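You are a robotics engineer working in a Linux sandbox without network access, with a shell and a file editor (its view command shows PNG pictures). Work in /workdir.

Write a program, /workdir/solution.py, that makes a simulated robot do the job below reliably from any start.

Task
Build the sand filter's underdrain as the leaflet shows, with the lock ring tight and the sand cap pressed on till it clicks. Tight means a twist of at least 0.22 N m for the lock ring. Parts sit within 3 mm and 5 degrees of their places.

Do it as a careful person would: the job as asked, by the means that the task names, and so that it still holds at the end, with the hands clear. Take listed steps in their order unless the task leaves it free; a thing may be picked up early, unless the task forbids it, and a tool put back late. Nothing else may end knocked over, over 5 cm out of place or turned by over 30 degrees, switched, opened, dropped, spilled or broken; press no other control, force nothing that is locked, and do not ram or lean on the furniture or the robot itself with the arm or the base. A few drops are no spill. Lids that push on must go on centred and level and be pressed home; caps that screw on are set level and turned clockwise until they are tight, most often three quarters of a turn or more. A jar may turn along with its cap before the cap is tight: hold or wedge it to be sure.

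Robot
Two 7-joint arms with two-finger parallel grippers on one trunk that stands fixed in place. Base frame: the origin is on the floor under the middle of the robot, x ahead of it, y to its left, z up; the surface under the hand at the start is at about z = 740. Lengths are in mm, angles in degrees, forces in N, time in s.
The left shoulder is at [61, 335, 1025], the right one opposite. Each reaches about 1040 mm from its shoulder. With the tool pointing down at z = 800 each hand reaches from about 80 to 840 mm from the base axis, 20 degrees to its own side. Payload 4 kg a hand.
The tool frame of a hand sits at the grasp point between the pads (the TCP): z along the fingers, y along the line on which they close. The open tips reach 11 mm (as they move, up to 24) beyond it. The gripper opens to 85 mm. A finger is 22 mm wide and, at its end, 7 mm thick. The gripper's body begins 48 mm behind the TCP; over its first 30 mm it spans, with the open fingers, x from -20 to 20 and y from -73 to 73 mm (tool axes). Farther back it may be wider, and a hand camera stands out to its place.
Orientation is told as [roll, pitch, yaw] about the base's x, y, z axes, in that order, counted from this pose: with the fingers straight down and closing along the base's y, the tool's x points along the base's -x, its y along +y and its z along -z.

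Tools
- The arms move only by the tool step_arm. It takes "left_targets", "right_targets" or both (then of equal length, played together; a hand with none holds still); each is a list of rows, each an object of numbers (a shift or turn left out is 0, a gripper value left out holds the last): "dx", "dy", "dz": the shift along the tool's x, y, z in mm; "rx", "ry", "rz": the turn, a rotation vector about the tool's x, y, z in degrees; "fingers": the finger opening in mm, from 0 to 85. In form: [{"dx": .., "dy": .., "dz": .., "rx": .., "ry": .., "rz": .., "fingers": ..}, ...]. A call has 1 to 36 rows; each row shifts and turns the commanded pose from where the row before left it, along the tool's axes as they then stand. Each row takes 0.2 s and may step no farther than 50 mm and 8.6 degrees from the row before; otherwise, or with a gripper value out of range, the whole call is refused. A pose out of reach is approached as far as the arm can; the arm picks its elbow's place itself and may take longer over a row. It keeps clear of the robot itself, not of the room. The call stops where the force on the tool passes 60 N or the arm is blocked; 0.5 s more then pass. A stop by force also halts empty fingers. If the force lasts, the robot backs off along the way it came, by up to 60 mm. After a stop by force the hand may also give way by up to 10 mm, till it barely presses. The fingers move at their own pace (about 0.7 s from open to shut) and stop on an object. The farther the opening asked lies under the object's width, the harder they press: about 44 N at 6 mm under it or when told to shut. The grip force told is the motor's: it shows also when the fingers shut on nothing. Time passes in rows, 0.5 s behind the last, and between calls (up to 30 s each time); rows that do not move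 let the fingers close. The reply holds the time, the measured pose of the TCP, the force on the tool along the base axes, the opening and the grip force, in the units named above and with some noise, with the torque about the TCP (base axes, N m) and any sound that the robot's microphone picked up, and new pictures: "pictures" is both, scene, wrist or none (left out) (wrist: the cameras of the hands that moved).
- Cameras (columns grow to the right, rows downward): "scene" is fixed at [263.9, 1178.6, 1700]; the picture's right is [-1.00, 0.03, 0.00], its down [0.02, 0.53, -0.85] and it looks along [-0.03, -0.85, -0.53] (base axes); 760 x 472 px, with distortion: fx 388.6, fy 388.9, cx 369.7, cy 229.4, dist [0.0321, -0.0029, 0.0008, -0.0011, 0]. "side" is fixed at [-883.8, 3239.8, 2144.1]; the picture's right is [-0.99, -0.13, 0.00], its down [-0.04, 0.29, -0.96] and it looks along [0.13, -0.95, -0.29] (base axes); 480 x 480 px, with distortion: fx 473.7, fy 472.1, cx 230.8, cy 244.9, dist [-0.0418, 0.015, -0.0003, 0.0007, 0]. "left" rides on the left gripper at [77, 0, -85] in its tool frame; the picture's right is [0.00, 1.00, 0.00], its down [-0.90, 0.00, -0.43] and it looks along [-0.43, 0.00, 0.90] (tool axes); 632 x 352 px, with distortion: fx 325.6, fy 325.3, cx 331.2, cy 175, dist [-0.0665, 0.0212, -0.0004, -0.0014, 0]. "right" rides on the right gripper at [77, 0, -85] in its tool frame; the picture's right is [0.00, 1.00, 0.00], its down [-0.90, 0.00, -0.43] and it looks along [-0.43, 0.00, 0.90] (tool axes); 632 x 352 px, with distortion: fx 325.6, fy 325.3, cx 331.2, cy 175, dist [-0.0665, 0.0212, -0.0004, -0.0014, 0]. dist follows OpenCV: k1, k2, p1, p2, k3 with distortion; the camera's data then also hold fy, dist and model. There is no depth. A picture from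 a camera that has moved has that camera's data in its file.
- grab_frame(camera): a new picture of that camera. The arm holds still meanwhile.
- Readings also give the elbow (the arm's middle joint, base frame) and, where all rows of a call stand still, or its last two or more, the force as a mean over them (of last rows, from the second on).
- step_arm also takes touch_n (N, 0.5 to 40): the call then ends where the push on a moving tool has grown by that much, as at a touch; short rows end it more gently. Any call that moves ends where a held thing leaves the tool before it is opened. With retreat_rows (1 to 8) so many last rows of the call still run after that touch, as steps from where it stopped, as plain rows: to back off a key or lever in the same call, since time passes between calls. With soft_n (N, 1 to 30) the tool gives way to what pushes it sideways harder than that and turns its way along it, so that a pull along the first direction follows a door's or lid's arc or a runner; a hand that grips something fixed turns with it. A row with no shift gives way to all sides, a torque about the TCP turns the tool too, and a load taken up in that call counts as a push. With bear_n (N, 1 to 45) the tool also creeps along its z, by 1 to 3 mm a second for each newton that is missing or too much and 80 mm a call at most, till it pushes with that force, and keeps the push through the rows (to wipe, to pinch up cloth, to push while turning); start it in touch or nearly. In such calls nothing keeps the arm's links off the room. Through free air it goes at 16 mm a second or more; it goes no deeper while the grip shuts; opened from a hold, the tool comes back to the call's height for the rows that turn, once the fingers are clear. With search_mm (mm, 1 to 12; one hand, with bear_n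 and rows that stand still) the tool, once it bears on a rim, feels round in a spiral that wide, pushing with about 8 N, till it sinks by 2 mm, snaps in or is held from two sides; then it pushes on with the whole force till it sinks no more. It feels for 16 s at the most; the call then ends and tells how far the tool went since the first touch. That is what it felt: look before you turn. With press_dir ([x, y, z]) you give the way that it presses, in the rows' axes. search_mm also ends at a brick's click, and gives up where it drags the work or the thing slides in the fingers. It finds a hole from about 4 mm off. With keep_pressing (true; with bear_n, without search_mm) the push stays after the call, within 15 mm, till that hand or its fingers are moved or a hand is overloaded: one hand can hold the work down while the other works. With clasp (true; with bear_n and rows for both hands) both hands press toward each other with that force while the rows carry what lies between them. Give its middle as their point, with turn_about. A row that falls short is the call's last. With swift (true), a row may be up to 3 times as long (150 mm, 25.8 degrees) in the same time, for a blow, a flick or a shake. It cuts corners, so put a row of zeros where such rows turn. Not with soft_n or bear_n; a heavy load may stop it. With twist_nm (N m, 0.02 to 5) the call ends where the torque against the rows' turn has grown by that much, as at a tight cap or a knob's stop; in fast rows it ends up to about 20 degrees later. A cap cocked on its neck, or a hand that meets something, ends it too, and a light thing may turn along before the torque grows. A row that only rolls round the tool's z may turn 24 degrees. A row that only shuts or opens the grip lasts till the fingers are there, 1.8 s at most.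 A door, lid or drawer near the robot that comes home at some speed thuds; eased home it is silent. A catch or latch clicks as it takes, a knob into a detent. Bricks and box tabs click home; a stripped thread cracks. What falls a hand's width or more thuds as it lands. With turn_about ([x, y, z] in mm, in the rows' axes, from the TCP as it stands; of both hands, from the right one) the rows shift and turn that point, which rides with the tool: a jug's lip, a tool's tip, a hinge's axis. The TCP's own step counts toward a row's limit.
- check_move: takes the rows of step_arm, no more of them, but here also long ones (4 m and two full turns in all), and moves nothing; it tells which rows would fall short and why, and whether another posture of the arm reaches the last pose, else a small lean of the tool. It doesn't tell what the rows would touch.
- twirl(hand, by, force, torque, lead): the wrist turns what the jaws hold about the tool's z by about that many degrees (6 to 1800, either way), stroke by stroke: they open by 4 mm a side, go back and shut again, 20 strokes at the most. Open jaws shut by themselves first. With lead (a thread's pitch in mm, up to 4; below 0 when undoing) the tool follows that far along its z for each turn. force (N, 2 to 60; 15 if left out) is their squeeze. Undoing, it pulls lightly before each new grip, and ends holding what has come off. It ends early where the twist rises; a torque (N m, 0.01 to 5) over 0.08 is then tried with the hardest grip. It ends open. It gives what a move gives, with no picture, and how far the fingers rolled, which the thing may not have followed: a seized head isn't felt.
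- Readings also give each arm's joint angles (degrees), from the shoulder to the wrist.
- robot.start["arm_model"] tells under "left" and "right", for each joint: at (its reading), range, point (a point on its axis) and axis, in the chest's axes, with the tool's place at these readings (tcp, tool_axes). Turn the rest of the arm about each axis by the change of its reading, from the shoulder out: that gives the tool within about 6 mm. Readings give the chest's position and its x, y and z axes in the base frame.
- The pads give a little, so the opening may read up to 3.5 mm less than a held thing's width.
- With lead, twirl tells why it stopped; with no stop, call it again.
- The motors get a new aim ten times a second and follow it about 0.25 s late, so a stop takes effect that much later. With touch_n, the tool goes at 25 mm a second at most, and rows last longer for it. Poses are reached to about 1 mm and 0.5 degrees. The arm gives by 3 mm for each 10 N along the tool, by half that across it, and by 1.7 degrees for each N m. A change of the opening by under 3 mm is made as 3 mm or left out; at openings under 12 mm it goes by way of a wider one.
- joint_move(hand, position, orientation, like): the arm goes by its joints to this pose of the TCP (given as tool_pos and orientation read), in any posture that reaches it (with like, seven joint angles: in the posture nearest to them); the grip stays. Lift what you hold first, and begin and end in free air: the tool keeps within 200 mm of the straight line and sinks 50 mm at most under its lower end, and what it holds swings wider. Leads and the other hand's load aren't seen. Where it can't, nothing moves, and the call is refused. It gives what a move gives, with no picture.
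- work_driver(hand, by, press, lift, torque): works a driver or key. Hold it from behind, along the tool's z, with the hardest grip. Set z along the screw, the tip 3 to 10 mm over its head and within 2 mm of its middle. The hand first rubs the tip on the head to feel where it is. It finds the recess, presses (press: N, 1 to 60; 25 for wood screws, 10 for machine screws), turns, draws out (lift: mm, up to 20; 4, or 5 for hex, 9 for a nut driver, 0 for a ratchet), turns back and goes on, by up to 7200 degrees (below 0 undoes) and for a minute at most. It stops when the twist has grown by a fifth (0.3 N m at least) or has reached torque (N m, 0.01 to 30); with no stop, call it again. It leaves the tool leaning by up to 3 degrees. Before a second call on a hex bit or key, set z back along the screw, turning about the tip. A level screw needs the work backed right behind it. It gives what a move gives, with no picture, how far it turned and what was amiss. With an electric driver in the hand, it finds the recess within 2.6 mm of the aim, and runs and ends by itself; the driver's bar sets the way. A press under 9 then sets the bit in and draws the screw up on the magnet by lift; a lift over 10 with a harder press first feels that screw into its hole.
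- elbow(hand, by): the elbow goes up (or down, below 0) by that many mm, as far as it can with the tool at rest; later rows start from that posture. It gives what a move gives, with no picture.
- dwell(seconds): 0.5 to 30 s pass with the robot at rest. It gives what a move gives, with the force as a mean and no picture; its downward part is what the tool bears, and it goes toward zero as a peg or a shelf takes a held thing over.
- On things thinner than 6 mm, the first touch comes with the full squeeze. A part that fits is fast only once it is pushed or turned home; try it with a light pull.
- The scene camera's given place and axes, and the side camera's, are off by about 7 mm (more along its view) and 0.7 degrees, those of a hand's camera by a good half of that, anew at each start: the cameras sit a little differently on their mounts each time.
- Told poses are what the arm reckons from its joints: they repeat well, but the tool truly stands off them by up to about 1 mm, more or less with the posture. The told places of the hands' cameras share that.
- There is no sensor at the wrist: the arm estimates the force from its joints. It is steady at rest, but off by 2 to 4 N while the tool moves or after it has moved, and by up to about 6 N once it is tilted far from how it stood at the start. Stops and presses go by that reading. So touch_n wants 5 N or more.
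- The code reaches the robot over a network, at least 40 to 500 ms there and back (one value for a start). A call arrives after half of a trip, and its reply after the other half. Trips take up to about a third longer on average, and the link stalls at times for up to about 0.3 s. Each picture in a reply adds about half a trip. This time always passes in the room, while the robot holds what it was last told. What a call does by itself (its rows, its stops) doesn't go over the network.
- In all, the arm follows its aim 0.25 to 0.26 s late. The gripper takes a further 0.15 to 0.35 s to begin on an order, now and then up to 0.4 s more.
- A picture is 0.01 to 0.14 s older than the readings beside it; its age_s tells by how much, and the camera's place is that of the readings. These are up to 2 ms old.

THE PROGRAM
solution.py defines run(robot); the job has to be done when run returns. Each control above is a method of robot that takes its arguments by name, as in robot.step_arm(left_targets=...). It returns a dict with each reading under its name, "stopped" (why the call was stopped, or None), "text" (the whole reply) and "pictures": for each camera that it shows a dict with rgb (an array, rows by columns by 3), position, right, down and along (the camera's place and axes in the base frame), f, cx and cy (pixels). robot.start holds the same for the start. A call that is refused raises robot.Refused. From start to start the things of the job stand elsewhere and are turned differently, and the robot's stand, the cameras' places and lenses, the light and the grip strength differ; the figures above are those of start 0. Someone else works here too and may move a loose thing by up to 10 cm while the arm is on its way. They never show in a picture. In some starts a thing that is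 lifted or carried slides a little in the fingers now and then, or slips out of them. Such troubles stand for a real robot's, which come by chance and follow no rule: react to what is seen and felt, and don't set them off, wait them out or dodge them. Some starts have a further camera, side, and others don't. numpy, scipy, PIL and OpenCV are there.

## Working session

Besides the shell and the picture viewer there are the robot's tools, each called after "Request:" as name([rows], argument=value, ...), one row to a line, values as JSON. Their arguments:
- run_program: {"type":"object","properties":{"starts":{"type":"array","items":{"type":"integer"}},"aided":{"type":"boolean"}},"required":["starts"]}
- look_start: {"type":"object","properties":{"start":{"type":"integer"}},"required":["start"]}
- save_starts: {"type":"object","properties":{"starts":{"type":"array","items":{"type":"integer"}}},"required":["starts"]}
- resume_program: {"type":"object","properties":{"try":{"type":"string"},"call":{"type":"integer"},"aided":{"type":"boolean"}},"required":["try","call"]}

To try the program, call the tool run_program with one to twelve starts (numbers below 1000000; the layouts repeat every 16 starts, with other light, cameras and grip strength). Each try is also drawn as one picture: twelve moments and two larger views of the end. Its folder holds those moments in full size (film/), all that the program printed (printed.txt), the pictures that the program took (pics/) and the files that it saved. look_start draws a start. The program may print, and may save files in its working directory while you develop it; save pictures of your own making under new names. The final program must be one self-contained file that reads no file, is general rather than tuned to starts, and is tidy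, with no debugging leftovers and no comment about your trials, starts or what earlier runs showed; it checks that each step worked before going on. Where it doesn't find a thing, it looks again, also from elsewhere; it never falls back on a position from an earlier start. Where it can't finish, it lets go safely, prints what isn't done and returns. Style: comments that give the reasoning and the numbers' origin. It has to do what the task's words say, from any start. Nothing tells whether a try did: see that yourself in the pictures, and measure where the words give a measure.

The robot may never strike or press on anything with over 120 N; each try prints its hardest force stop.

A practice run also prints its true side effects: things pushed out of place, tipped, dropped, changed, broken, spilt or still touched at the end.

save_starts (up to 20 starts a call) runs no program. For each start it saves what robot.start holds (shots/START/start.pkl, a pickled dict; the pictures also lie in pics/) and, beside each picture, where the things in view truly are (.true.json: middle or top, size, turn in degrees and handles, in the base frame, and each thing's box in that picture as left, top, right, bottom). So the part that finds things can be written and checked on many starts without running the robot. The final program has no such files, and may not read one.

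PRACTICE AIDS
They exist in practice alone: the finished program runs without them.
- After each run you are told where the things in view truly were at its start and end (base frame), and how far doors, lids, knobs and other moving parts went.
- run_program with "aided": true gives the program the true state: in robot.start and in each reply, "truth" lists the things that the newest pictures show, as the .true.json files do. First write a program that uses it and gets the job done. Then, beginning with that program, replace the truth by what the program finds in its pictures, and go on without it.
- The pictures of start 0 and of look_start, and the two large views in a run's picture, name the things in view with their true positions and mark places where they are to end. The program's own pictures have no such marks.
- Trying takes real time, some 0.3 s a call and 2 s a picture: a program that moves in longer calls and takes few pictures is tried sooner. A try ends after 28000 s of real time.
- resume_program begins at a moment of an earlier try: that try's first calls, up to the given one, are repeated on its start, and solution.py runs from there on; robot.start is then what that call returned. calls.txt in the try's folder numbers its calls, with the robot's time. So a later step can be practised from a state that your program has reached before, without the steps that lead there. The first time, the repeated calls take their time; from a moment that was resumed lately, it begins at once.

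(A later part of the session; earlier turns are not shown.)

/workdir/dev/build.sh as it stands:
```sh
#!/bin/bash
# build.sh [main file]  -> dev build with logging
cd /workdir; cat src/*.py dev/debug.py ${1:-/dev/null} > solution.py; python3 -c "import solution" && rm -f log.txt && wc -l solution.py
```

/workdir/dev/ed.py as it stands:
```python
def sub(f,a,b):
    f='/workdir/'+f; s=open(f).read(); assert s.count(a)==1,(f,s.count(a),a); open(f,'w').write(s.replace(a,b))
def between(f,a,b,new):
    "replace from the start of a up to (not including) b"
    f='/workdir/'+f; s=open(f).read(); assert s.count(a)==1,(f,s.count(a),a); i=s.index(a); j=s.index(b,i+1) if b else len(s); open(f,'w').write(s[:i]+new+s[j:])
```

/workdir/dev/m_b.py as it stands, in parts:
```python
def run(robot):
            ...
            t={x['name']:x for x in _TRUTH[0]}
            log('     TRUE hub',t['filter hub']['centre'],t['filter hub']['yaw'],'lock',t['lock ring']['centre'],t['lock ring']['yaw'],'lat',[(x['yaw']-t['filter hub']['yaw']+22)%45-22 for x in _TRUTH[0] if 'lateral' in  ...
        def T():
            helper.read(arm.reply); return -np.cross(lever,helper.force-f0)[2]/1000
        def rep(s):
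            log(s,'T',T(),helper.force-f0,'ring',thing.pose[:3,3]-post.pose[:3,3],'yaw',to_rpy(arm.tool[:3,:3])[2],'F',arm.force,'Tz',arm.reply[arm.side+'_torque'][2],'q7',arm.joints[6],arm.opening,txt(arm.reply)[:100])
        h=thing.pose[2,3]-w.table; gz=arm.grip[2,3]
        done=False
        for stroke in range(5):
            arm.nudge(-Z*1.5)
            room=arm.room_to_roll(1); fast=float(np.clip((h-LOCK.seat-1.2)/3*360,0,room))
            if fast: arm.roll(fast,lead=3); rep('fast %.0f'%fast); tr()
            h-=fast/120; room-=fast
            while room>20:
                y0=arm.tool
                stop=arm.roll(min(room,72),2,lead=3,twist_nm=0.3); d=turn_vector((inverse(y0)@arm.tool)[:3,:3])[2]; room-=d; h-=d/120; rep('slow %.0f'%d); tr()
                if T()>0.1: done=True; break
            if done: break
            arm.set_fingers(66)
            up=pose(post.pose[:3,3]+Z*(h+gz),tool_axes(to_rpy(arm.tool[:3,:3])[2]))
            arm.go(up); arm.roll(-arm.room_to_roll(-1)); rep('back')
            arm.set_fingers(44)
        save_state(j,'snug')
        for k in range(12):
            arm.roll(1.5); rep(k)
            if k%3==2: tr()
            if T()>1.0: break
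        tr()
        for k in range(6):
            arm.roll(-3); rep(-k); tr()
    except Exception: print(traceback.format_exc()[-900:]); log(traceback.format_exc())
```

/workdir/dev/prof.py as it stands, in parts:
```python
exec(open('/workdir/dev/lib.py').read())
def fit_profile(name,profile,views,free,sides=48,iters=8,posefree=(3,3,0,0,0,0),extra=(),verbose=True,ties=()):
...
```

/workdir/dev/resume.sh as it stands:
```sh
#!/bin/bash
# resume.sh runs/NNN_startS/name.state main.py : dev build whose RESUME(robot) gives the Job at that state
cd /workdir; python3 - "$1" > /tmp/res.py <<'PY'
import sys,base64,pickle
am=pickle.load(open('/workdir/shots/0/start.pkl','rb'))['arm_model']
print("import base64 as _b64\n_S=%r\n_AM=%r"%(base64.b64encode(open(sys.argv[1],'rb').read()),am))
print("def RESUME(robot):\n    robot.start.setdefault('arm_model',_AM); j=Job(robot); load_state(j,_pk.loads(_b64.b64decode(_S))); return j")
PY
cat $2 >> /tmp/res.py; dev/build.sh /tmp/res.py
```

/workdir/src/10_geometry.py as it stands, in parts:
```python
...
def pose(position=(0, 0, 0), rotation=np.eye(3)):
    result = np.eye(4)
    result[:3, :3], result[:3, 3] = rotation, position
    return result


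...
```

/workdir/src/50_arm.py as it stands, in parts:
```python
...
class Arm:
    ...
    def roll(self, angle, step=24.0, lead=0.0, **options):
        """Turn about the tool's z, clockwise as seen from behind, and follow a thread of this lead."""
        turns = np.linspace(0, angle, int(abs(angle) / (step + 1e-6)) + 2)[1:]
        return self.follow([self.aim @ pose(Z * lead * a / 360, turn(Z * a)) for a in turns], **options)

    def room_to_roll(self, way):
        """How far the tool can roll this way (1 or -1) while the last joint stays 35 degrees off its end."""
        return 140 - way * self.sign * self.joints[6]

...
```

Request:
resume_program(try="018_start3", call=310, aided=true)

```text
start 3: the program ran to its end; ended at 717 s after 110 calls; force stops 0; side effects: none; picture: runs/021_start3/film.png
truly, at the start (base frame, mm): filter hub middle [606.0, 113.0, 772.0], turned -104.0 degrees; slotted lateral middle [336.0, 166.0, 754.0], turned -167.0 degrees; slotted lateral middle [756.0, 300.0, 754.0], turned 149.0 degrees; slotted lateral middle [397.0, 282.0, 754.0], turned -63.0 degrees; slotted lateral middle [356.0, 8.0, 754.0], turned -96.0 degrees; slotted lateral middle [301.0, 296.0, 754.0], turned -49.0 degrees; slotted lateral middle [606.0, 426.0, 754.0], turned -6.0 degrees; slotted lateral middle [450.0, 81.0, 754.0], turned 129.0 degrees; slotted lateral middle [529.0, 315.0, 754.0], turned -46.0 degrees; hub cover middle [487.0, -104.0, 747.0], turned -168.0 degrees; standpipe middle [487.0, -455.0, 827.0], turned 102.0 degrees; diffuser basket middle [601.0, -262.0, 756.0], turned 101.0 degrees; diffuser shield middle [306.0, -123.0, 746.0], turned 94.0 degrees; lock ring middle [594.0, -118.0, 748.0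], turned -97.0 degrees; sand cap middle [463.0, -200.0, 751.0], turned -58.0 degrees; leaflet middle [808.0, 0.0, 873.0], turned -85.0 degrees
truly, at the end (base frame, mm): filter hub middle [473.0, 31.0, 772.0], turned -154.0 degrees; slotted lateral middle [435.0, 106.0, 754.0], turned 117.0 degrees; slotted lateral middle [496.0, 111.0, 754.0], turned 77.0 degrees; slotted lateral middle [396.0, -2.0, 754.0], turned -160.0 degrees; slotted lateral middle [450.0, -50.0, 754.0], turned -103.0 degrees; slotted lateral middle [515.0, -42.0, 755.0], turned -57.0 degrees; slotted lateral middle [554.0, 8.0, 755.0], turned -12.0 degrees; slotted lateral middle [546.0, 72.0, 754.0], turned 32.0 degrees; slotted lateral middle [396.0, 62.0, 754.0], turned 155.0 degrees; hub cover middle [474.0, 31.0, 771.0], turned 150.0 degrees; sealing ring middle [474.0, 31.0, 782.0], turned 27.0 degrees; standpipe middle [487.0, -455.0, 827.0], turned 102.0 degrees; diffuser basket middle [601.0, -262.0, 756.0], turned 101.0 degrees; lock ring middle [473.0, 31.0, 794.0], turned 19.0 degrees; sand cap middle [463.0, -200.0, 751.0], turned -58.0 degrees; leaflet middle [808.0, 0.0, 873.0], turned -85.0 degrees
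```

```bash
cd /workdir && cat runs/021_start3/log.txt | grep -v " pic " | cut -c1-220
```

```text
[568] WEDGE -9.48 [-32.55 115.7   32.32] [-29.930420550414844, 2.14307353956459, 19.427097618274285] -133.29
[586] fast 268 T 0.0 [ 0.1 -0.2  0. ] ring [ 0.63  0.   53.32] yaw 107.0 F [0.5 0.8 3.5] Tz 0.03 q7 -87.2 55.2 
[586]      TRUE hub [522.0, 88.0, 772.0] -103.0 lock [522.0, 88.0, 801.0] 176.0 lat [6.0, 6.0, 6.0, 6.0, 6.0, 6.0, 6.0, 6.0]
[592] back T 0.02 [ 0.3 -0.5 -0.1] ring [ 0.77 -0.37 53.01] yaw -24.9 F [0.1 0.9 0.8] Tz -0.04 q7 86.8 66.5 
[599] fast 227 T -0.01 [ 0.  -0.3 -0.1] ring [ 0.02 -0.15 51.71] yaw 108.1 F [-1.9 -1.6  6.9] Tz 0.14 q7 -85.4 55.2 
[599]      TRUE hub [521.0, 89.0, 772.0] -105.0 lock [521.0, 89.0, 799.0] -51.0 lat [6.0, 6.0, 6.0, 6.0, 6.0, 6.0, 6.0, 6.0]
[606] back T -0.02 [ 0.  -0.5 -0.1] ring [ 0.75 -0.02 49.51] yaw -25.9 F [-0.2  0.8  0.6] Tz 0.11 q7 85.5 66.5 
[613] fast 225 T 0.01 [ 0.2 -0.4 -0.1] ring [ 0.39  0.03 47.81] yaw 108.0 F [ 0.1 -0.6  3.4] Tz 0.18 q7 -87.7 55.7 
[613]      TRUE hub [522.0, 88.0, 772.0] -109.0 lock [522.0, 88.0, 798.0] 84.0 lat [6.0, 6.0, 6.0, 6.0, 6.0, 6.0, 6.0, 6.0]
[620] back T 0.0 [ 0.1 -0.3  0. ] ring [ 0.59 -0.63 49.31] yaw -24.3 F [1.8 0.  1.7] Tz 0.15 q7 86.5 65.5 
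[626] fast 227 T 0.01 [ 0.2 -0.4 -0.2] ring [ 0.23 -0.49 47.31] yaw 108.9 F [-0.6 -1.6  3.5] Tz 0.05 q7 -85.7 54.5 
[626]      TRUE hub [522.0, 89.0, 772.0] -110.0 lock [522.0, 89.0, 796.0] -144.0 lat [6.0, 6.0, 6.0, 6.0, 6.0, 6.0, 6.0, 6.0]
[633] back T -0.03 [-0.1 -0.7 -0.2] ring [ 0.78  0.16 47.71] yaw -25.0 F [0.9 1.5 1.4] Tz 0.09 q7 85.6 65.5 
[638] fast 70 T -0.0 [ 0.1 -0.4 -0.3] ring [-0.14  0.47 47.51] yaw -95.6 F [-0.2 -1.7  3.1] Tz 0.25 q7 39.0 55.9 
[638]      TRUE hub [521.0, 89.0, 772.0] -110.0 lock [521.0, 89.0, 795.0] 146.0 lat [6.0, 6.0, 6.0, 6.0, 5.0, 5.0, 5.0, 6.0]
[646] slow 72 T -0.0 [ 0.1 -0.5 -0.1] ring [-0.07  0.69 46.81] yaw -167.4 F [-0.1 -2.   2.1] Tz 0.21 q7 -24.0 55.9 
[646]      TRUE hub [521.0, 89.0, 772.0] -110.0 lock [521.0, 89.0, 794.0] 74.0 lat [6.0, 6.0, 6.0, 6.0, 5.0, 5.0, 5.0, 6.0]
[651]    follow right {'twist_nm': 0.3} [519.9  86.7 810.6] F [ 1.5 -1.1  2.6] open 54.0 stopped in row 15 (right hand): the torque grew by the amount asked; the commanded pose is now the measured one
[651] slow 26 T -0.04 [-0.1 -1.  -0.3] ring [-1.13 -1.27 46.11] yaw 166.8 F [ 1.5 -1.1  2.6] Tz 0.16 q7 -46.5 54.0 stopped in row 15 (right hand): the torque grew by the amount asked; the commanded pose is now the m
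[651]      TRUE hub [516.0, 88.0, 772.0] -113.0 lock [516.0, 88.0, 794.0] 61.0 lat [4.0, 6.0, 4.0, 4.0, 5.0, 4.0, 4.0, 4.0]
[653]    follow right {'twist_nm': 0.3} [518.5  86.8 810.8] F [ 0.6 -0.8  0.7] open 54.0 stopped in row 4 (right hand): the torque grew by the amount asked; the commanded pose is now the measured one
[653] slow 3 T 0.02 [ 0.4 -0.6 -0.5] ring [-2.58 -1.15 46.31] yaw 163.9 F [ 0.6 -0.8  0.7] Tz 0.22 q7 -49.2 54.0 stopped in row 4 (right hand): the torque grew by the amount asked; the commanded pose is now the me
[653]      TRUE hub [515.0, 89.0, 772.0] -116.0 lock [515.0, 89.0, 794.0] 58.0 lat [5.0, 6.0, 5.0, 5.0, 5.0, 5.0, 5.0, 5.0]
[655]    follow right {'twist_nm': 0.3} [517.   87.1 810.8] F [0.2 1.3 1. ] open 54.0 stopped in row 3 (right hand): the torque grew by the amount asked; the commanded pose is now the measured one
[655] slow 2 T -0.01 [ 0.1 -0.8  0. ] ring [-4.08 -0.84 46.31] yaw 161.8 F [0.2 1.3 1. ] Tz 0.19 q7 -51.1 54.0 stopped in row 3 (right hand): the torque grew by the amount asked; the commanded pose is now the me
[655]      TRUE hub [513.0, 89.0, 772.0] -117.0 lock [513.0, 89.0, 794.0] 57.0 lat [3.0, 5.0, 3.0, 3.0, 3.0, 4.0, 4.0, 3.0]
[657]    follow right {'twist_nm': 0.3} [515.5  87.4 810.9] F [0.  0.  0.2] open 54.0 stopped in row 4 (right hand): the torque grew by the amount asked; the commanded pose is now the measured one
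[657] slow 3 T -0.07 [-0.3 -1.2 -0.7] ring [-5.63 -0.55 46.41] yaw 158.9 F [0.  0.  0.2] Tz 0.31 q7 -53.8 54.0 stopped in row 4 (right hand): the torque grew by the amount asked; the commanded pose is now the me
[657]      TRUE hub [511.0, 90.0, 772.0] -120.0 lock [511.0, 90.0, 794.0] 54.0 lat [5.0, 6.0, 4.0, 5.0, 5.0, 5.0, 5.0, 4.0]
[659]    follow right {'twist_nm': 0.3} [513.4  87.9 810.9] F [ 0.3 -0.7  0.5] open 54.0 stopped in row 4 (right hand): the torque grew by the amount asked; the commanded pose is now the measured one
[659] slow 3 T -0.07 [-0.4 -0.9 -0.1] ring [-7.73 -0.04 46.41] yaw 156.3 F [ 0.3 -0.7  0.5] Tz 0.23 q7 -56.2 54.0 stopped in row 4 (right hand): the torque grew by the amount asked; the commanded pose is now the me
[659]      TRUE hub [509.0, 90.0, 772.0] -122.0 lock [509.0, 90.0, 795.0] 51.0 lat [4.0, 6.0, 4.0, 4.0, 4.0, 4.0, 5.0, 4.0]
[660]    follow right {'twist_nm': 0.3} [511.9  88.4 810.7] F [ 1.4 -0.1  2.2] open 54.0 stopped in row 3 (right hand): the torque grew by the amount asked; the commanded pose is now the measured one
[660] slow 2 T -0.04 [-0.2 -0.5  0.1] ring [-9.23  0.48 46.21] yaw 153.8 F [ 1.4 -0.1  2.2] Tz 0.17 q7 -58.5 54.0 stopped in row 3 (right hand): the torque grew by the amount asked; the commanded pose is now the me
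[660]      TRUE hub [508.0, 91.0, 772.0] -125.0 lock [508.0, 91.0, 795.0] 49.0 lat [5.0, 7.0, 4.0, 5.0, 5.0, 5.0, 6.0, 4.0]
[662]    follow right {'twist_nm': 0.3} [510.   88.8 810.8] F [0.  0.1 1.2] open 54.0 stopped in row 3 (right hand): the torque grew by the amount asked; the commanded pose is now the measured one
[662] slow 2 T -0.04 [-0.1 -0.9 -0.1] ring [-11.17   0.91  46.32] yaw 152.1 F [0.  0.1 1.2] Tz 0.09 q7 -60.1 54.0 stopped in row 3 (right hand): the torque grew by the amount asked; the commanded pose is now the me
[662]      TRUE hub [506.0, 91.0, 772.0] -126.0 lock [506.0, 91.0, 795.0] 47.0 lat [4.0, 6.0, 4.0, 4.0, 4.0, 4.0, 5.0, 4.0]
[664]    follow right {'twist_nm': 0.3} [508.8  89.  810.9] F [-1.2  0.9  1.4] open 54.0 stopped in row 3 (right hand): the torque grew by the amount asked; the commanded pose is now the measured one
[664] slow 2 T 0.01 [ 0.3 -0.8 -0.3] ring [-12.36   1.12  46.42] yaw 150.2 F [-1.2  0.9  1.4] Tz 0.16 q7 -61.8 54.0 stopped in row 3 (right hand): the torque grew by the amount asked; the commanded pose is now the me
[664]      TRUE hub [505.0, 92.0, 772.0] -128.0 lock [505.0, 92.0, 795.0] 45.0 lat [5.0, 6.0, 5.0, 5.0, 5.0, 5.0, 5.0, 5.0]
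[666]    follow right {'twist_nm': 0.3} [506.7  89.6 810.9] F [ 0.4  0.2 -0.1] open 54.0 stopped in row 3 (right hand): the torque grew by the amount asked; the commanded pose is now the measured one
[666] slow 2 T 0.04 [ 0.7 -1.   0.5] ring [-14.48   1.69  46.42] yaw 148.6 F [ 0.4  0.2 -0.1] Tz 0.21 q7 -63.3 54.0 stopped in row 3 (right hand): the torque grew by the amount asked; the commanded pose is now the me
[666]      TRUE hub [503.0, 93.0, 772.0] -130.0 lock [503.0, 93.0, 795.0] 44.0 lat [5.0, 7.0, 5.0, 5.0, 5.0, 5.0, 5.0, 5.0]
[668]    follow right {'twist_nm': 0.3} [505.5  90.  810.9] F [-0.8 -0.5  0.6] open 54.0 stopped in row 3 (right hand): the torque grew by the amount asked; the commanded pose is now the measured one
[668] slow 2 T -0.06 [-0.1 -1.5  0.9] ring [-15.7    2.16  46.42] yaw 147.0 F [-0.8 -0.5  0.6] Tz 0.27 q7 -64.8 54.0 stopped in row 3 (right hand): the torque grew by the amount asked; the commanded pose is now the me
[668]      TRUE hub [502.0, 93.0, 772.0] -131.0 lock [502.0, 93.0, 795.0] 42.0 lat [4.0, 6.0, 4.0, 4.0, 5.0, 5.0, 5.0, 4.0]
[669]    follow right {'twist_nm': 0.3} [503.3  90.7 811. ] F [-1.2 -0.9 -0.9] open 54.0 stopped in row 3 (right hand): the torque grew by the amount asked; the commanded pose is now the measured one
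[669] slow 3 T -0.09 [-0.4 -1.5  0.2] ring [-17.92   2.84  46.52] yaw 144.2 F [-1.2 -0.9 -0.9] Tz 0.1 q7 -67.3 54.0 stopped in row 3 (right hand): the torque grew by the amount asked; the commanded pose is now the me
[669]      TRUE hub [499.0, 94.0, 772.0] -134.0 lock [500.0, 94.0, 795.0] 40.0 lat [6.0, 7.0, 5.0, 6.0, 6.0, 6.0, 6.0, 5.0]
[671]    follow right {'twist_nm': 0.3} [501.7  91.3 810.9] F [ 0.1 -1.3 -0.7] open 54.0 stopped in row 3 (right hand): the torque grew by the amount asked; the commanded pose is now the measured one
[671] slow 2 T -0.09 [-0.5 -1.2  0.5] ring [-19.55   3.48  46.42] yaw 142.1 F [ 0.1 -1.3 -0.7] Tz 0.05 q7 -69.3 54.0 stopped in row 3 (right hand): the torque grew by the amount asked; the commanded pose is now the me
[671]      TRUE hub [498.0, 95.0, 772.0] -136.0 lock [498.0, 95.0, 795.0] 37.0 lat [5.0, 7.0, 5.0, 5.0, 5.0, 5.0, 6.0, 5.0]
[673]    follow right {'twist_nm': 0.3} [500.3  92.2 810.7] F [ 0.3 -0.4 -0.5] open 54.0 stopped in row 3 (right hand): the torque grew by the amount asked; the commanded pose is now the measured one
[673] slow 2 T -0.07 [-0.3 -1.4  0.7] ring [-20.91   4.37  46.22] yaw 140.4 F [ 0.3 -0.4 -0.5] Tz 0.13 q7 -70.9 54.0 stopped in row 3 (right hand): the torque grew by the amount asked; the commanded pose is now the me
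[673]      TRUE hub [497.0, 96.0, 772.0] -137.0 lock [497.0, 96.0, 795.0] 36.0 lat [5.0, 6.0, 4.0, 5.0, 5.0, 5.0, 5.0, 4.0]
[675]    follow right {'twist_nm': 0.3} [498.3  93.5 810.7] F [ 0.3 -1.1  1.1] open 54.0 stopped in row 3 (right hand): the torque grew by the amount asked; the commanded pose is now the measured one
[675] slow 2 T -0.04 [-0.4  0.1  0.4] ring [-22.91   5.68  46.22] yaw 138.6 F [ 0.3 -1.1  1.1] Tz 0.18 q7 -72.8 54.0 stopped in row 3 (right hand): the torque grew by the amount asked; the commanded pose is now the me
[675]      TRUE hub [495.0, 97.0, 772.0] -139.0 lock [495.0, 97.0, 795.0] 34.0 lat [5.0, 6.0, 5.0, 5.0, 5.0, 5.0, 5.0, 5.0]
[676]    follow right {'twist_nm': 0.3} [496.5  94.6 810.9] F [1.4 1.2 1.2] open 54.0 stopped in row 3 (right hand): the torque grew by the amount asked; the commanded pose is now the measured one
[676] slow 2 T -0.05 [-0.3 -0.5  0. ] ring [-24.7    6.8   46.42] yaw 136.5 F [1.4 1.2 1.2] Tz 0.18 q7 -74.8 54.0 stopped in row 3 (right hand): the torque grew by the amount asked; the commanded pose is now the me
[676]      TRUE hub [493.0, 98.0, 772.0] -141.0 lock [493.0, 98.0, 795.0] 32.0 lat [5.0, 6.0, 4.0, 5.0, 5.0, 5.0, 5.0, 4.0]
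[678]    follow right {'twist_nm': 0.3} [495.2  95.4 810.9] F [-0.9  0.4  0. ] open 54.0 stopped in row 3 (right hand): the torque grew by the amount asked; the commanded pose is now the measured one
[678] slow 1 T -0.06 [-0.5 -0.2 -0.2] ring [-26.     7.61  46.42] yaw 135.0 F [-0.9  0.4  0. ] Tz 0.19 q7 -76.2 54.0 stopped in row 3 (right hand): the torque grew by the amount asked; the commanded pose is now the me
[678]      TRUE hub [492.0, 99.0, 772.0] -143.0 lock [492.0, 99.0, 795.0] 30.0 lat [5.0, 7.0, 4.0, 4.0, 4.0, 5.0, 5.0, 4.0]
[680]    follow right {'twist_nm': 0.3} [493.5  96.  811. ] F [-0.2 -1.5  0.6] open 54.0 stopped in row 3 (right hand): the torque grew by the amount asked; the commanded pose is now the measured one
[680] slow 2 T -0.03 [ 0.  -1.   0.9] ring [-27.69   8.22  46.52] yaw 133.1 F [-0.2 -1.5  0.6] Tz 0.19 q7 -77.9 54.0 stopped in row 3 (right hand): the torque grew by the amount asked; the commanded pose is now the me
[680]      TRUE hub [490.0, 100.0, 772.0] -144.0 lock [490.0, 100.0, 795.0] 29.0 lat [4.0, 6.0, 4.0, 4.0, 4.0, 5.0, 5.0, 4.0]
[682]    follow right {'twist_nm': 0.3} [492.1  96.9 810.9] F [ 2.   2.1 -0.8] open 54.0 stopped in row 3 (right hand): the torque grew by the amount asked; the commanded pose is now the measured one
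[682] slow 1 T -0.05 [-0.4 -0.2  0.5] ring [-29.06   9.15  46.42] yaw 131.8 F [ 2.   2.1 -0.8] Tz 0.22 q7 -79.3 54.0 stopped in row 3 (right hand): the torque grew by the amount asked; the commanded pose is now the me
[682]      TRUE hub [489.0, 101.0, 772.0] -146.0 lock [489.0, 101.0, 795.0] 27.0 lat [5.0, 7.0, 5.0, 5.0, 5.0, 5.0, 6.0, 5.0]
[684]    follow right {'twist_nm': 0.3} [490.3  97.8 810.9] F [ 1.2 -0.2  2. ] open 54.0 stopped in row 3 (right hand): the torque grew by the amount asked; the commanded pose is now the measured one
[684] slow 2 T -0.06 [-0.6  0.2  0.1] ring [-30.85  10.07  46.42] yaw 129.7 F [ 1.2 -0.2  2. ] Tz 0.25 q7 -81.3 54.0 stopped in row 3 (right hand): the torque grew by the amount asked; the commanded pose is now the me
[684]      TRUE hub [487.0, 102.0, 772.0] -148.0 lock [487.0, 102.0, 795.0] 25.0 lat [5.0, 7.0, 5.0, 5.0, 6.0, 6.0, 6.0, 5.0]
[685]    follow right {'twist_nm': 0.3} [488.4  99.1 810.9] F [-1.  -0.4 -0.8] open 54.0 stopped in row 3 (right hand): the torque grew by the amount asked; the commanded pose is now the measured one
[685] slow 1 T -0.07 [-0.7  0.2  0.7] ring [-32.75  11.37  46.42] yaw 128.2 F [-1.  -0.4 -0.8] Tz 0.24 q7 -82.8 54.0 stopped in row 3 (right hand): the torque grew by the amount asked; the commanded pose is now the me
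[685]      TRUE hub [486.0, 103.0, 772.0] -149.0 lock [486.0, 103.0, 795.0] 24.0 lat [5.0, 6.0, 4.0, 4.0, 4.0, 5.0, 5.0, 4.0]
[692] back T -0.05 [-0.5  0.2  0.7] ring [ 0.72 -0.44 46.31] yaw -10.7 F [-0.5 -0.3  0.6] Tz 0.22 q7 97.5 66.5 
[694] STATE snug calls 81
[695] 0 T -0.06 [-0.6  0.1  0.7] ring [ 0.21 -0.38 45.91] yaw -12.4 F [ 0.8 -1.4  0.3] Tz 0.17 q7 96.0 44.4 
[696] 1 T -0.06 [-0.6  0.1  0.7] ring [ 0.21 -0.39 46.01] yaw -13.9 F [0.6 0.3 1.5] Tz 0.09 q7 94.5 44.4 
[697] 2 T -0.06 [-0.6  0.1  0.8] ring [ 0.2  -0.4  46.01] yaw -15.3 F [1.  0.3 2.1] Tz 0.03 q7 93.3 44.4 
[697]      TRUE hub [473.0, 31.0, 772.0] -154.0 lock [473.0, 31.0, 794.0] 19.0 lat [1.0, 6.0, -6.0, 6.0, 7.0, 7.0, 6.0, -6.0]
[698] 3 T -0.05 [-0.5  0.1  0.8] ring [ 0.2  -0.4  45.61] yaw -17.1 F [-0.3  0.1  1.1] Tz -0.02 q7 91.6 44.4 
[699] 4 T -0.04 [-0.4  0.   0.9] ring [ 0.2  -0.41 45.71] yaw -18.4 F [ 1.5 -0.7  1.9] Tz -0.02 q7 90.3 44.4 
[700] 5 T -0.04 [-0.4  0.1  0.7] ring [ 0.2  -0.41 45.81] yaw -20.0 F [-1.6  0.9 -0.5] Tz 0.01 q7 88.9 44.4 
[700]      TRUE hub [473.0, 31.0, 772.0] -154.0 lock [473.0, 31.0, 794.0] 19.0 lat [1.0, 6.0, -6.0, 6.0, 7.0, 7.0, 6.0, -6.0]
[702] 6 T -0.05 [-0.5  0.1  0.8] ring [ 0.2  -0.42 45.71] yaw -21.5 F [-0.2  1.2  0.7] Tz 0.01 q7 87.5 44.4 
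[703] 7 T -0.05 [-0.5  0.1  0.8] ring [ 0.29 -0.43 45.91] yaw -23.0 F [ 0.1 -0.6  1. ] Tz 0.03 q7 86.1 44.4 
[704] 8 T -0.06 [-0.6  0.   0.8] ring [ 0.29 -0.43 46.01] yaw -24.4 F [ 0.2 -1.5  0.3] Tz 0.06 q7 84.7 44.4 
[704]      TRUE hub [473.0, 31.0, 772.0] -154.0 lock [473.0, 31.0, 794.0] 19.0 lat [1.0, 6.0, -6.0, 6.0, 7.0, 7.0, 6.0, -6.0]
[705] 9 T -0.06 [-0.6  0.2  0.8] ring [ 0.29 -0.44 45.91] yaw -25.8 F [-0.5 -0.5 -0.7] Tz 0.05 q7 83.5 44.4 
[706] 10 T -0.04 [-0.4  0.1  0.8] ring [ 0.29 -0.34 46.01] yaw -27.3 F [ 0.3 -1.9  1.5] Tz 0.04 q7 82.0 44.4 
[707] 11 T -0.04 [-0.4  0.1  0.8] ring [ 0.28 -0.35 46.11] yaw -28.8 F [ 0.2 -0.1  1.8] Tz 0.02 q7 80.6 44.4 
[707]      TRUE hub [473.0, 31.0, 772.0] -154.0 lock [473.0, 31.0, 794.0] 19.0 lat [1.0, 6.0, -6.0, 6.0, 7.0, 7.0, 6.0, -6.0]
[707]      TRUE hub [473.0, 31.0, 772.0] -154.0 lock [473.0, 31.0, 794.0] 19.0 lat [1.0, 6.0, -6.0, 6.0, 7.0, 7.0, 6.0, -6.0]
[709] 0 T -0.04 [-0.4  0.1  0.7] ring [ 0.41 -0.5  46.21] yaw -25.9 F [-0.2 -0.5  1.9] Tz 0.18 q7 83.4 44.4 
[709]      TRUE hub [473.0, 31.0, 772.0] -154.0 lock [473.0, 31.0, 794.0] 19.0 lat [1.0, 6.0, -6.0, 6.0, 7.0, 7.0, 6.0, -6.0]
[710] -1 T -0.04 [-0.4  0.   0.7] ring [ 0.45 -0.5  46.31] yaw -23.1 F [ 1.5 -0.2  1.3] Tz 0.16 q7 86.1 44.4 
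[710]      TRUE hub [473.0, 31.0, 772.0] -154.0 lock [473.0, 31.0, 794.0] 19.0 lat [1.0, 6.0, -6.0, 6.0, 7.0, 7.0, 6.0, -6.0]
[712] -2 T -0.05 [-0.5  0.1  0.8] ring [ 0.35 -0.39 46.51] yaw -20.0 F [1.  0.8 1.8] Tz 0.13 q7 89.0 44.4 
[712]      TRUE hub [473.0, 31.0, 772.0] -154.0 lock [473.0, 31.0, 794.0] 19.0 lat [1.0, 6.0, -6.0, 6.0, 7.0, 7.0, 6.0, -6.0]
[713] -3 T -0.06 [-0.6  0.1  0.7] ring [ 0.35 -0.08 45.61] yaw -17.2 F [0.1 1.1 2.1] Tz 0.13 q7 91.7 44.4 
[713]      TRUE hub [473.0, 31.0, 772.0] -154.0 lock [473.0, 31.0, 794.0] 19.0 lat [1.0, 6.0, -6.0, 6.0, 7.0, 7.0, 6.0, -6.0]
[715] -4 T -0.05 [-0.5  0.1  0.7] ring [ 0.46 -0.16 46.21] yaw -14.0 F [ 0.4 -0.1  1.5] Tz 0.09 q7 94.8 44.4 
[715]      TRUE hub [473.0, 31.0, 772.0] -154.0 lock [473.0, 31.0, 794.0] 19.0 lat [1.0, 6.0, -6.0, 6.0, 7.0, 7.0, 6.0, -6.0]
[716] -5 T -0.05 [-0.5  0.2  0.8] ring [ 0.36 -0.64 45.91] yaw -10.9 F [ 0.7  0.6 -0.1] Tz 0.1 q7 97.7 44.4 
[716]      TRUE hub [473.0, 31.0, 772.0] -154.0 lock [473.0, 31.0, 794.0] 19.0 lat [1.0, 6.0, -6.0, 6.0, 7.0, 7.0, 6.0, -6.0]
```

```bash
cd /workdir && export OMP_NUM_THREADS=1 && python3 - <<'EOF'
import sys; sys.path.insert(0,'/workdir/dev')
from ed import *
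sub('src/50_arm.py','''stays 35 degrees off its end."""
        return 140''','''stays 25 degrees off its end."""
        return 150''')
sub('dev/m_b.py',"stop=arm.roll(min(room,72),2,lead=3,twist_nm=0.3)","stop=arm.roll(min(room,54),1.5,lead=3,twist_nm=0.25)")
sub('dev/m_b.py',"if T()>0.1: done=True; break","if stop: done=True; break")
sub('dev/m_b.py',"up=pose(post.pose[:3,3]+Z*(h+gz),","up=pose((*arm.tool[:2,3],w.table+h+gz),")
sub('dev/m_b.py',"for stroke in range(5):","for stroke in range(7):")
sub('dev/m_b.py',"arm.roll(1.5); rep(k)","arm.roll(0.7); rep(k)")
sub('dev/m_b.py',"T(),helper.force-f0,","T(),helper.force-f0,helper.tool[:3,3]-helper.aim[:3,3],")
sub('dev/m_b.py',"for k in range(12):","for k in range(18):")
EOF
dev/resume.sh runs/018_start3/lock.state dev/m_b.py
```

```text
1695 solution.py
```

Request:
resume_program(try="018_start3", call=310, aided=true)

```text
start 3: the program ran to its end; ended at 684 s after 76 calls; force stops 0; side effects: drain ring is still touched; picture: runs/022_start3/film.png
truly, at the start (base frame, mm): filter hub middle [606.0, 113.0, 772.0], turned -104.0 degrees; slotted lateral middle [336.0, 166.0, 754.0], turned -167.0 degrees; slotted lateral middle [756.0, 300.0, 754.0], turned 149.0 degrees; slotted lateral middle [397.0, 282.0, 754.0], turned -63.0 degrees; slotted lateral middle [356.0, 8.0, 754.0], turned -96.0 degrees; slotted lateral middle [301.0, 296.0, 754.0], turned -49.0 degrees; slotted lateral middle [606.0, 426.0, 754.0], turned -6.0 degrees; slotted lateral middle [450.0, 81.0, 754.0], turned 129.0 degrees; slotted lateral middle [529.0, 315.0, 754.0], turned -46.0 degrees; hub cover middle [487.0, -104.0, 747.0], turned -168.0 degrees; standpipe middle [487.0, -455.0, 827.0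], turned 102.0 degrees; diffuser basket middle [601.0, -262.0, 756.0], turned 101.0 degrees; diffuser shield middle [306.0, -123.0, 746.0], turned 94.0 degrees; lock ring middle [594.0, -118.0, 748.0], turned -97.0 degrees; sand cap middle [463.0, -200.0, 751.0], turned -58.0 degrees; leaflet middle [808.0, 0.0, 873.0], turned -85.0 degrees
truly, at the end (base frame, mm): filter hub middle [519.0, 87.0, 772.0], turned -99.0 degrees; slotted lateral middle [437.0, 105.0, 754.0], turned 165.0 degrees; slotted lateral middle [474.0, 158.0, 754.0], turned 120.0 degrees; slotted lateral middle [501.0, 6.0, 754.0], turned -106.0 degrees; slotted lateral middle [564.0, 17.0, 754.0], turned -60.0 degrees; slotted lateral middle [601.0, 69.0, 754.0], turned -15.0 degrees; slotted lateral middle [590.0, 132.0, 754.0], turned 30.0 degrees; slotted lateral middle [537.0, 169.0, 754.0], turned 75.0 degrees; slotted lateral middle [449.0, 42.0, 754.0], turned -150.0 degrees; hub cover middle [519.0, 87.0, 771.0], turned -156.0 degrees; sealing ring middle [519.0, 87.0, 782.0], turned 80.0 degrees; standpipe middle [487.0, -455.0, 827.0], turned 102.0 degrees; diffuser basket middle [601.0, -262.0, 756.0], turned 101.0 degrees; lock ring middle [519.0, 87.0, 794.0], turned 72.0 degrees; sand cap middle [463.0, -200.0, 751.0], turned -58.0 degrees; leaflet middle [808.0, 0.0, 873.0], turned -85.0 degrees
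```

```bash
cd /workdir && cat runs/022_start3/log.txt | grep -v " pic " | cut -c1-180
```

```text
[568] WEDGE -9.48 [-32.55 115.7   32.32] [-29.930420550414844, 2.14307353956459, 19.427097618274285] -133.29
[586] fast 278 T 0.01 [ 0.2 -0.3 -0.2] [-0.04  0.03  0.  ] ring [ 0.71  0.1  53.31] yaw 96.8 F [-0.4 -1.8  4. ] Tz 0.05 q7 -98.2 55.2 
[586]      TRUE hub [522.0, 89.0, 772.0] -103.0 lock [522.0, 89.0, 801.0] 166.0 lat [7.0, 7.0, 6.0, 6.0, 6.0, 6.0, 6.0, 7.0]
[593] back T 0.0 [ 0.1 -0.3 -0.2] [0.06 0.03 0.  ] ring [ 0.28  0.22 52.41] yaw -14.8 F [ 0.  -0.8  1.4] Tz 0.14 q7 93.2 66.5 
[600] fast 243 T 0.02 [ 0.2 -0.1 -0.3] [-0.04  0.03  0.  ] ring [ 0.02  0.91 50.72] yaw 101.6 F [0.6 1.8 3.9] Tz 0.19 q7 -91.7 55.9 
[600]      TRUE hub [521.0, 90.0, 772.0] -104.0 lock [521.0, 90.0, 799.0] -77.0 lat [6.0, 6.0, 5.0, 5.0, 5.0, 5.0, 6.0, 5.0]
[607] back T 0.02 [ 0.3 -0.4  0. ] [0.06 0.03 0.  ] ring [-0.66 -0.21 51.31] yaw -16.0 F [-0.4 -1.   2.3] Tz 0.16 q7 92.6 66.0 
[614] fast 243 T 0.01 [ 0.2 -0.3  0.1] [-0.04  0.13  0.  ] ring [-0.09 -0.39 49.31] yaw 101.2 F [ 1.4 -1.4  4.2] Tz 0.19 q7 -94.2 55.9 
[614]      TRUE hub [521.0, 88.0, 772.0] -105.0 lock [521.0, 88.0, 797.0] 41.0 lat [6.0, 6.0, 6.0, 6.0, 6.0, 6.0, 6.0, 6.0]
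[621] back T 0.03 [ 0.4 -0.3  0. ] [0.06 0.03 0.  ] ring [-0.57  0.49 47.81] yaw -14.9 F [ 0.9 -0.2 -0.1] Tz 0.02 q7 96.2 66.0 
[628] fast 246 T -0.02 [ 0.  -0.6  0. ] [-0.04  0.13  0.  ] ring [-0.66  1.   46.51] yaw 98.4 F [-1.1 -0.7  4.6] Tz 0.18 q7 -96.4 55.7 
[628]      TRUE hub [521.0, 90.0, 772.0] -108.0 lock [521.0, 90.0, 795.0] 154.0 lat [7.0, 7.0, 6.0, 6.0, 6.0, 6.0, 6.0, 6.0]
[636] back T -0.02 [ 0.  -0.6 -0.2] [-0.04  0.03  0.  ] ring [-1.08  0.65 46.31] yaw -15.2 F [-0.8 -0.8  0. ] Tz 0.11 q7 96.5 66.0 
[639] fast 7 T -0.03 [-0.1 -0.6 -0.2] [-0.04  0.03  0.1 ] ring [-1.03  0.44 46.71] yaw -22.1 F [-0.5 -2.6  3.9] Tz 0.23 q7 90.1 54.7 
[639]      TRUE hub [521.0, 89.0, 772.0] -107.0 lock [521.0, 89.0, 795.0] 147.0 lat [5.0, 5.0, 5.0, 5.0, 6.0, 5.0, 5.0, 5.0]
[648] slow 54 T -0.04 [-0.2 -0.6 -0.1] [-0.04  0.03  0.  ] ring [-1.48  0.52 46.21] yaw -76.0 F [-0.7  0.5  3.5] Tz 0.21 q7 40.4 54.7 
[648]      TRUE hub [520.0, 89.0, 772.0] -109.0 lock [520.0, 89.0, 795.0] 93.0 lat [7.0, 7.0, 7.0, 7.0, 7.0, 7.0, 7.0, 7.0]
[654]    follow right {'twist_nm': 0.25} [518.7  88.4 810.6] F [-0.4 -2.1  1.1] open 54.7 stopped in row 21 (right hand): the torque grew by the amount asked; the commanded pose is
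[654] slow 29 T 0.0 [ 0.1 -0.3 -0.1] [0.46 0.33 0.2 ] ring [-2.05  0.25 46.11] yaw -105.1 F [-0.4 -2.1  1.1] Tz 0.25 q7 14.4 54.7 stopped in row 21 (right hand): the torque grew by
[654]      TRUE hub [519.0, 88.0, 772.0] -112.0 lock [519.0, 88.0, 794.0] 64.0 lat [6.0, 6.0, 6.0, 6.0, 6.0, 6.0, 6.0, 6.0]
[654] STATE snug calls 39
[655] 0 T 0.03 [ 0.3  0.  -0.3] [1.16 0.73 0.  ] ring [-2.06  0.35 46.11] yaw -105.5 F [-0.6 -2.2  0.3] Tz 0.26 q7 14.0 54.7 
[656] 1 T 0.13 [ 1.1  0.4 -0.8] [1.56 0.93 0.  ] ring [-2.56  0.24 46.21] yaw -106.1 F [-0.1 -1.2  0.7] Tz 0.37 q7 13.4 54.7 
[657] 2 T 0.24 [ 2.   0.8 -0.6] [1.66 1.03 0.1 ] ring [-2.61  0.22 46.31] yaw -106.5 F [-1.7 -1.1  1.7] Tz 0.48 q7 13.2 54.7 
[657]      TRUE hub [518.0, 88.0, 772.0] -113.0 lock [518.0, 88.0, 794.0] 62.0 lat [6.0, 6.0, 6.0, 6.0, 6.0, 6.0, 6.0, 6.0]
[659] 3 T 0.26 [ 2.2  0.9 -0.6] [1.66 1.33 0.  ] ring [-2.57  0.29 46.31] yaw -107.0 F [-1.8 -1.6  1.9] Tz 0.51 q7 12.9 54.7 
[660] 4 T 0.31 [ 2.5  1.2 -1. ] [ 2.06  1.73 -0.1 ] ring [-3.28  0.4  46.31] yaw -107.8 F [-3.1 -1.5  0.9] Tz 0.56 q7 11.9 54.7 
[661] 5 T 0.33 [ 2.7  1.2 -0.9] [2.16 1.73 0.  ] ring [-3.43  0.38 46.41] yaw -108.2 F [-1.9 -1.8  2.8] Tz 0.55 q7 11.7 54.7 
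[661]      TRUE hub [517.0, 88.0, 772.0] -114.0 lock [518.0, 89.0, 794.0] 61.0 lat [6.0, 6.0, 6.0, 6.0, 6.0, 6.0, 6.0, 6.0]
[662] 6 T 0.34 [ 2.8  1.4 -0.6] [2.66 1.83 0.4 ] ring [-3.79  0.35 46.51] yaw -108.9 F [-2.1 -1.1  3.3] Tz 0.54 q7 11.1 54.7 
[663] 7 T 0.41 [ 3.3  1.7 -0.5] [2.96 2.03 0.3 ] ring [-3.94  0.48 46.21] yaw -109.5 F [-2.2 -2.1  2.1] Tz 0.62 q7 10.4 54.7 
[664] 8 T 0.42 [ 3.3  2.  -0.5] [3.16 2.23 0.4 ] ring [-3.91  0.51 46.42] yaw -110.1 F [-3.3 -1.1  3.1] Tz 0.64 q7 10.0 54.7 
[664]      TRUE hub [517.0, 89.0, 772.0] -115.0 lock [517.0, 89.0, 795.0] 59.0 lat [6.0, 6.0, 6.0, 6.0, 6.0, 6.0, 6.0, 6.0]
[666] 9 T 0.46 [ 3.6  2.4 -0.1] [3.46 2.43 0.4 ] ring [-4.45  0.58 46.31] yaw -110.9 F [-4.2 -2.2  2. ] Tz 0.8 q7 9.2 54.7 
[666] 10 T 0.52 [4.1 2.5 0. ] [3.56 2.53 0.6 ] ring [-4.96  0.83 46.52] yaw -111.5 F [-5.5 -2.6  1.1] Tz 0.9 q7 8.7 54.7 
[668] 11 T 0.55 [ 4.4  2.5 -0.2] [3.86 2.73 0.6 ] ring [-4.96  1.03 46.52] yaw -112.0 F [-4.9 -3.5  0.7] Tz 0.87 q7 8.4 54.7 
[668]      TRUE hub [516.0, 89.0, 772.0] -116.0 lock [516.0, 89.0, 795.0] 57.0 lat [6.0, 6.0, 6.0, 6.0, 6.0, 6.0, 6.0, 6.0]
[669] 12 T 0.59 [ 4.8  2.5 -0.4] [4.16 3.03 0.4 ] ring [-5.09  0.99 46.51] yaw -112.7 F [-3.1 -3.7  2.1] Tz 0.86 q7 7.6 54.7 
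[670] 13 T 0.61 [ 5.   2.3 -0.4] [4.26 2.93 0.5 ] ring [-5.4   0.49 46.81] yaw -113.4 F [-4.3 -2.2  1.4] Tz 0.89 q7 7.0 54.7 
[671] 14 T 0.63 [ 5.2  2.4 -0.2] [4.46 3.13 0.5 ] ring [-5.5   0.8  46.81] yaw -114.1 F [-4.9 -2.7  2.4] Tz 0.86 q7 6.3 55.2 
[671]      TRUE hub [515.0, 89.0, 772.0] -117.0 lock [515.0, 89.0, 795.0] 55.0 lat [6.0, 7.0, 6.0, 6.0, 6.0, 6.0, 6.0, 6.0]
[672] 15 T 0.65 [ 5.3  2.6 -0.3] [4.46 3.13 0.5 ] ring [-5.58  0.84 46.82] yaw -114.8 F [-4.5 -2.1  1.5] Tz 0.83 q7 5.6 55.2 
[673] 16 T 0.56 [4.7 1.9 0. ] [3.86 2.53 0.8 ] ring [-4.95  1.01 46.91] yaw -115.7 F [-4.4 -2.4  1.4] Tz 0.77 q7 4.9 55.2 
[674] 17 T 0.55 [4.7 1.5 0.4] [3.56 2.03 1.  ] ring [-4.93  0.85 46.51] yaw -116.6 F [-3.8 -1.5  4.4] Tz 0.77 q7 4.3 55.2 
[674]      TRUE hub [515.0, 88.0, 773.0] -116.0 lock [516.0, 88.0, 795.0] 55.0 lat [5.0, 6.0, 5.0, 5.0, 5.0, 5.0, 5.0, 4.0]
[674]      TRUE hub [515.0, 88.0, 773.0] -116.0 lock [516.0, 88.0, 795.0] 55.0 lat [5.0, 6.0, 5.0, 5.0, 5.0, 5.0, 5.0, 4.0]
[676] 0 T 0.26 [ 2.4  0.1 -0.1] [1.16 0.23 0.5 ] ring [-3.1   0.4  46.51] yaw -114.2 F [-1.2  1.   0.7] Tz 0.4 q7 6.5 55.2 
[676]      TRUE hub [517.0, 87.0, 773.0] -114.0 lock [517.0, 88.0, 795.0] 58.0 lat [2.0, 7.0, 1.0, 1.0, 2.0, 3.0, 3.0, 1.0]
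[678] -1 T 0.08 [ 0.8 -0.1 -0.4] [ 0.46  0.53 -0.2 ] ring [-1.73  0.16 46.11] yaw -111.7 F [ 1.  -0.4  0.9] Tz 0.3 q7 8.7 55.2 
[678]      TRUE hub [519.0, 87.0, 772.0] -111.0 lock [519.0, 87.0, 795.0] 60.0 lat [-2.0, 5.0, -5.0, -4.0, -3.0, 0.0, 0.0, -4.0]
[679] -2 T 0.06 [ 0.6  0.  -0.3] [0.86 0.63 0.1 ] ring [-1.92  0.27 46.01] yaw -108.6 F [-0.2 -0.1  0.8] Tz 0.23 q7 11.4 55.2 
[679]      TRUE hub [519.0, 87.0, 772.0] -108.0 lock [519.0, 87.0, 794.0] 63.0 lat [-6.0, 1.0, -7.0, -6.0, -6.0, -5.0, -4.0, -6.0]
[681] -3 T 0.09 [ 0.8  0.  -0.3] [0.76 0.63 0.1 ] ring [-1.75  0.2  45.91] yaw -105.5 F [0.1 0.1 1.5] Tz 0.2 q7 14.1 55.2 
[681]      TRUE hub [519.0, 87.0, 772.0] -105.0 lock [519.0, 87.0, 794.0] 66.0 lat [-6.0, -4.0, -7.0, -6.0, -6.0, -6.0, -6.0, -6.0]
[682] -4 T 0.08 [ 0.7  0.  -0.3] [0.76 0.63 0.1 ] ring [-1.74  0.31 45.91] yaw -102.5 F [ 1.2 -0.8  1.9] Tz 0.19 q7 16.9 55.2 
[682]      TRUE hub [519.0, 87.0, 772.0] -102.0 lock [519.0, 87.0, 794.0] 69.0 lat [-6.0, -6.0, -6.0, -6.0, -6.0, -6.0, -6.0, -6.0]
[684] -5 T 0.08 [ 0.7  0.1 -0.3] [0.76 0.63 0.1 ] ring [-1.84  0.42 45.91] yaw -99.5 F [ 0.  -1.   1.8] Tz 0.25 q7 19.6 55.2 
[684]      TRUE hub [519.0, 87.0, 772.0] -99.0 lock [519.0, 87.0, 794.0] 72.0 lat [-6.0, -6.0, -7.0, -6.0, -6.0, -6.0, -6.0, -6.0]
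```

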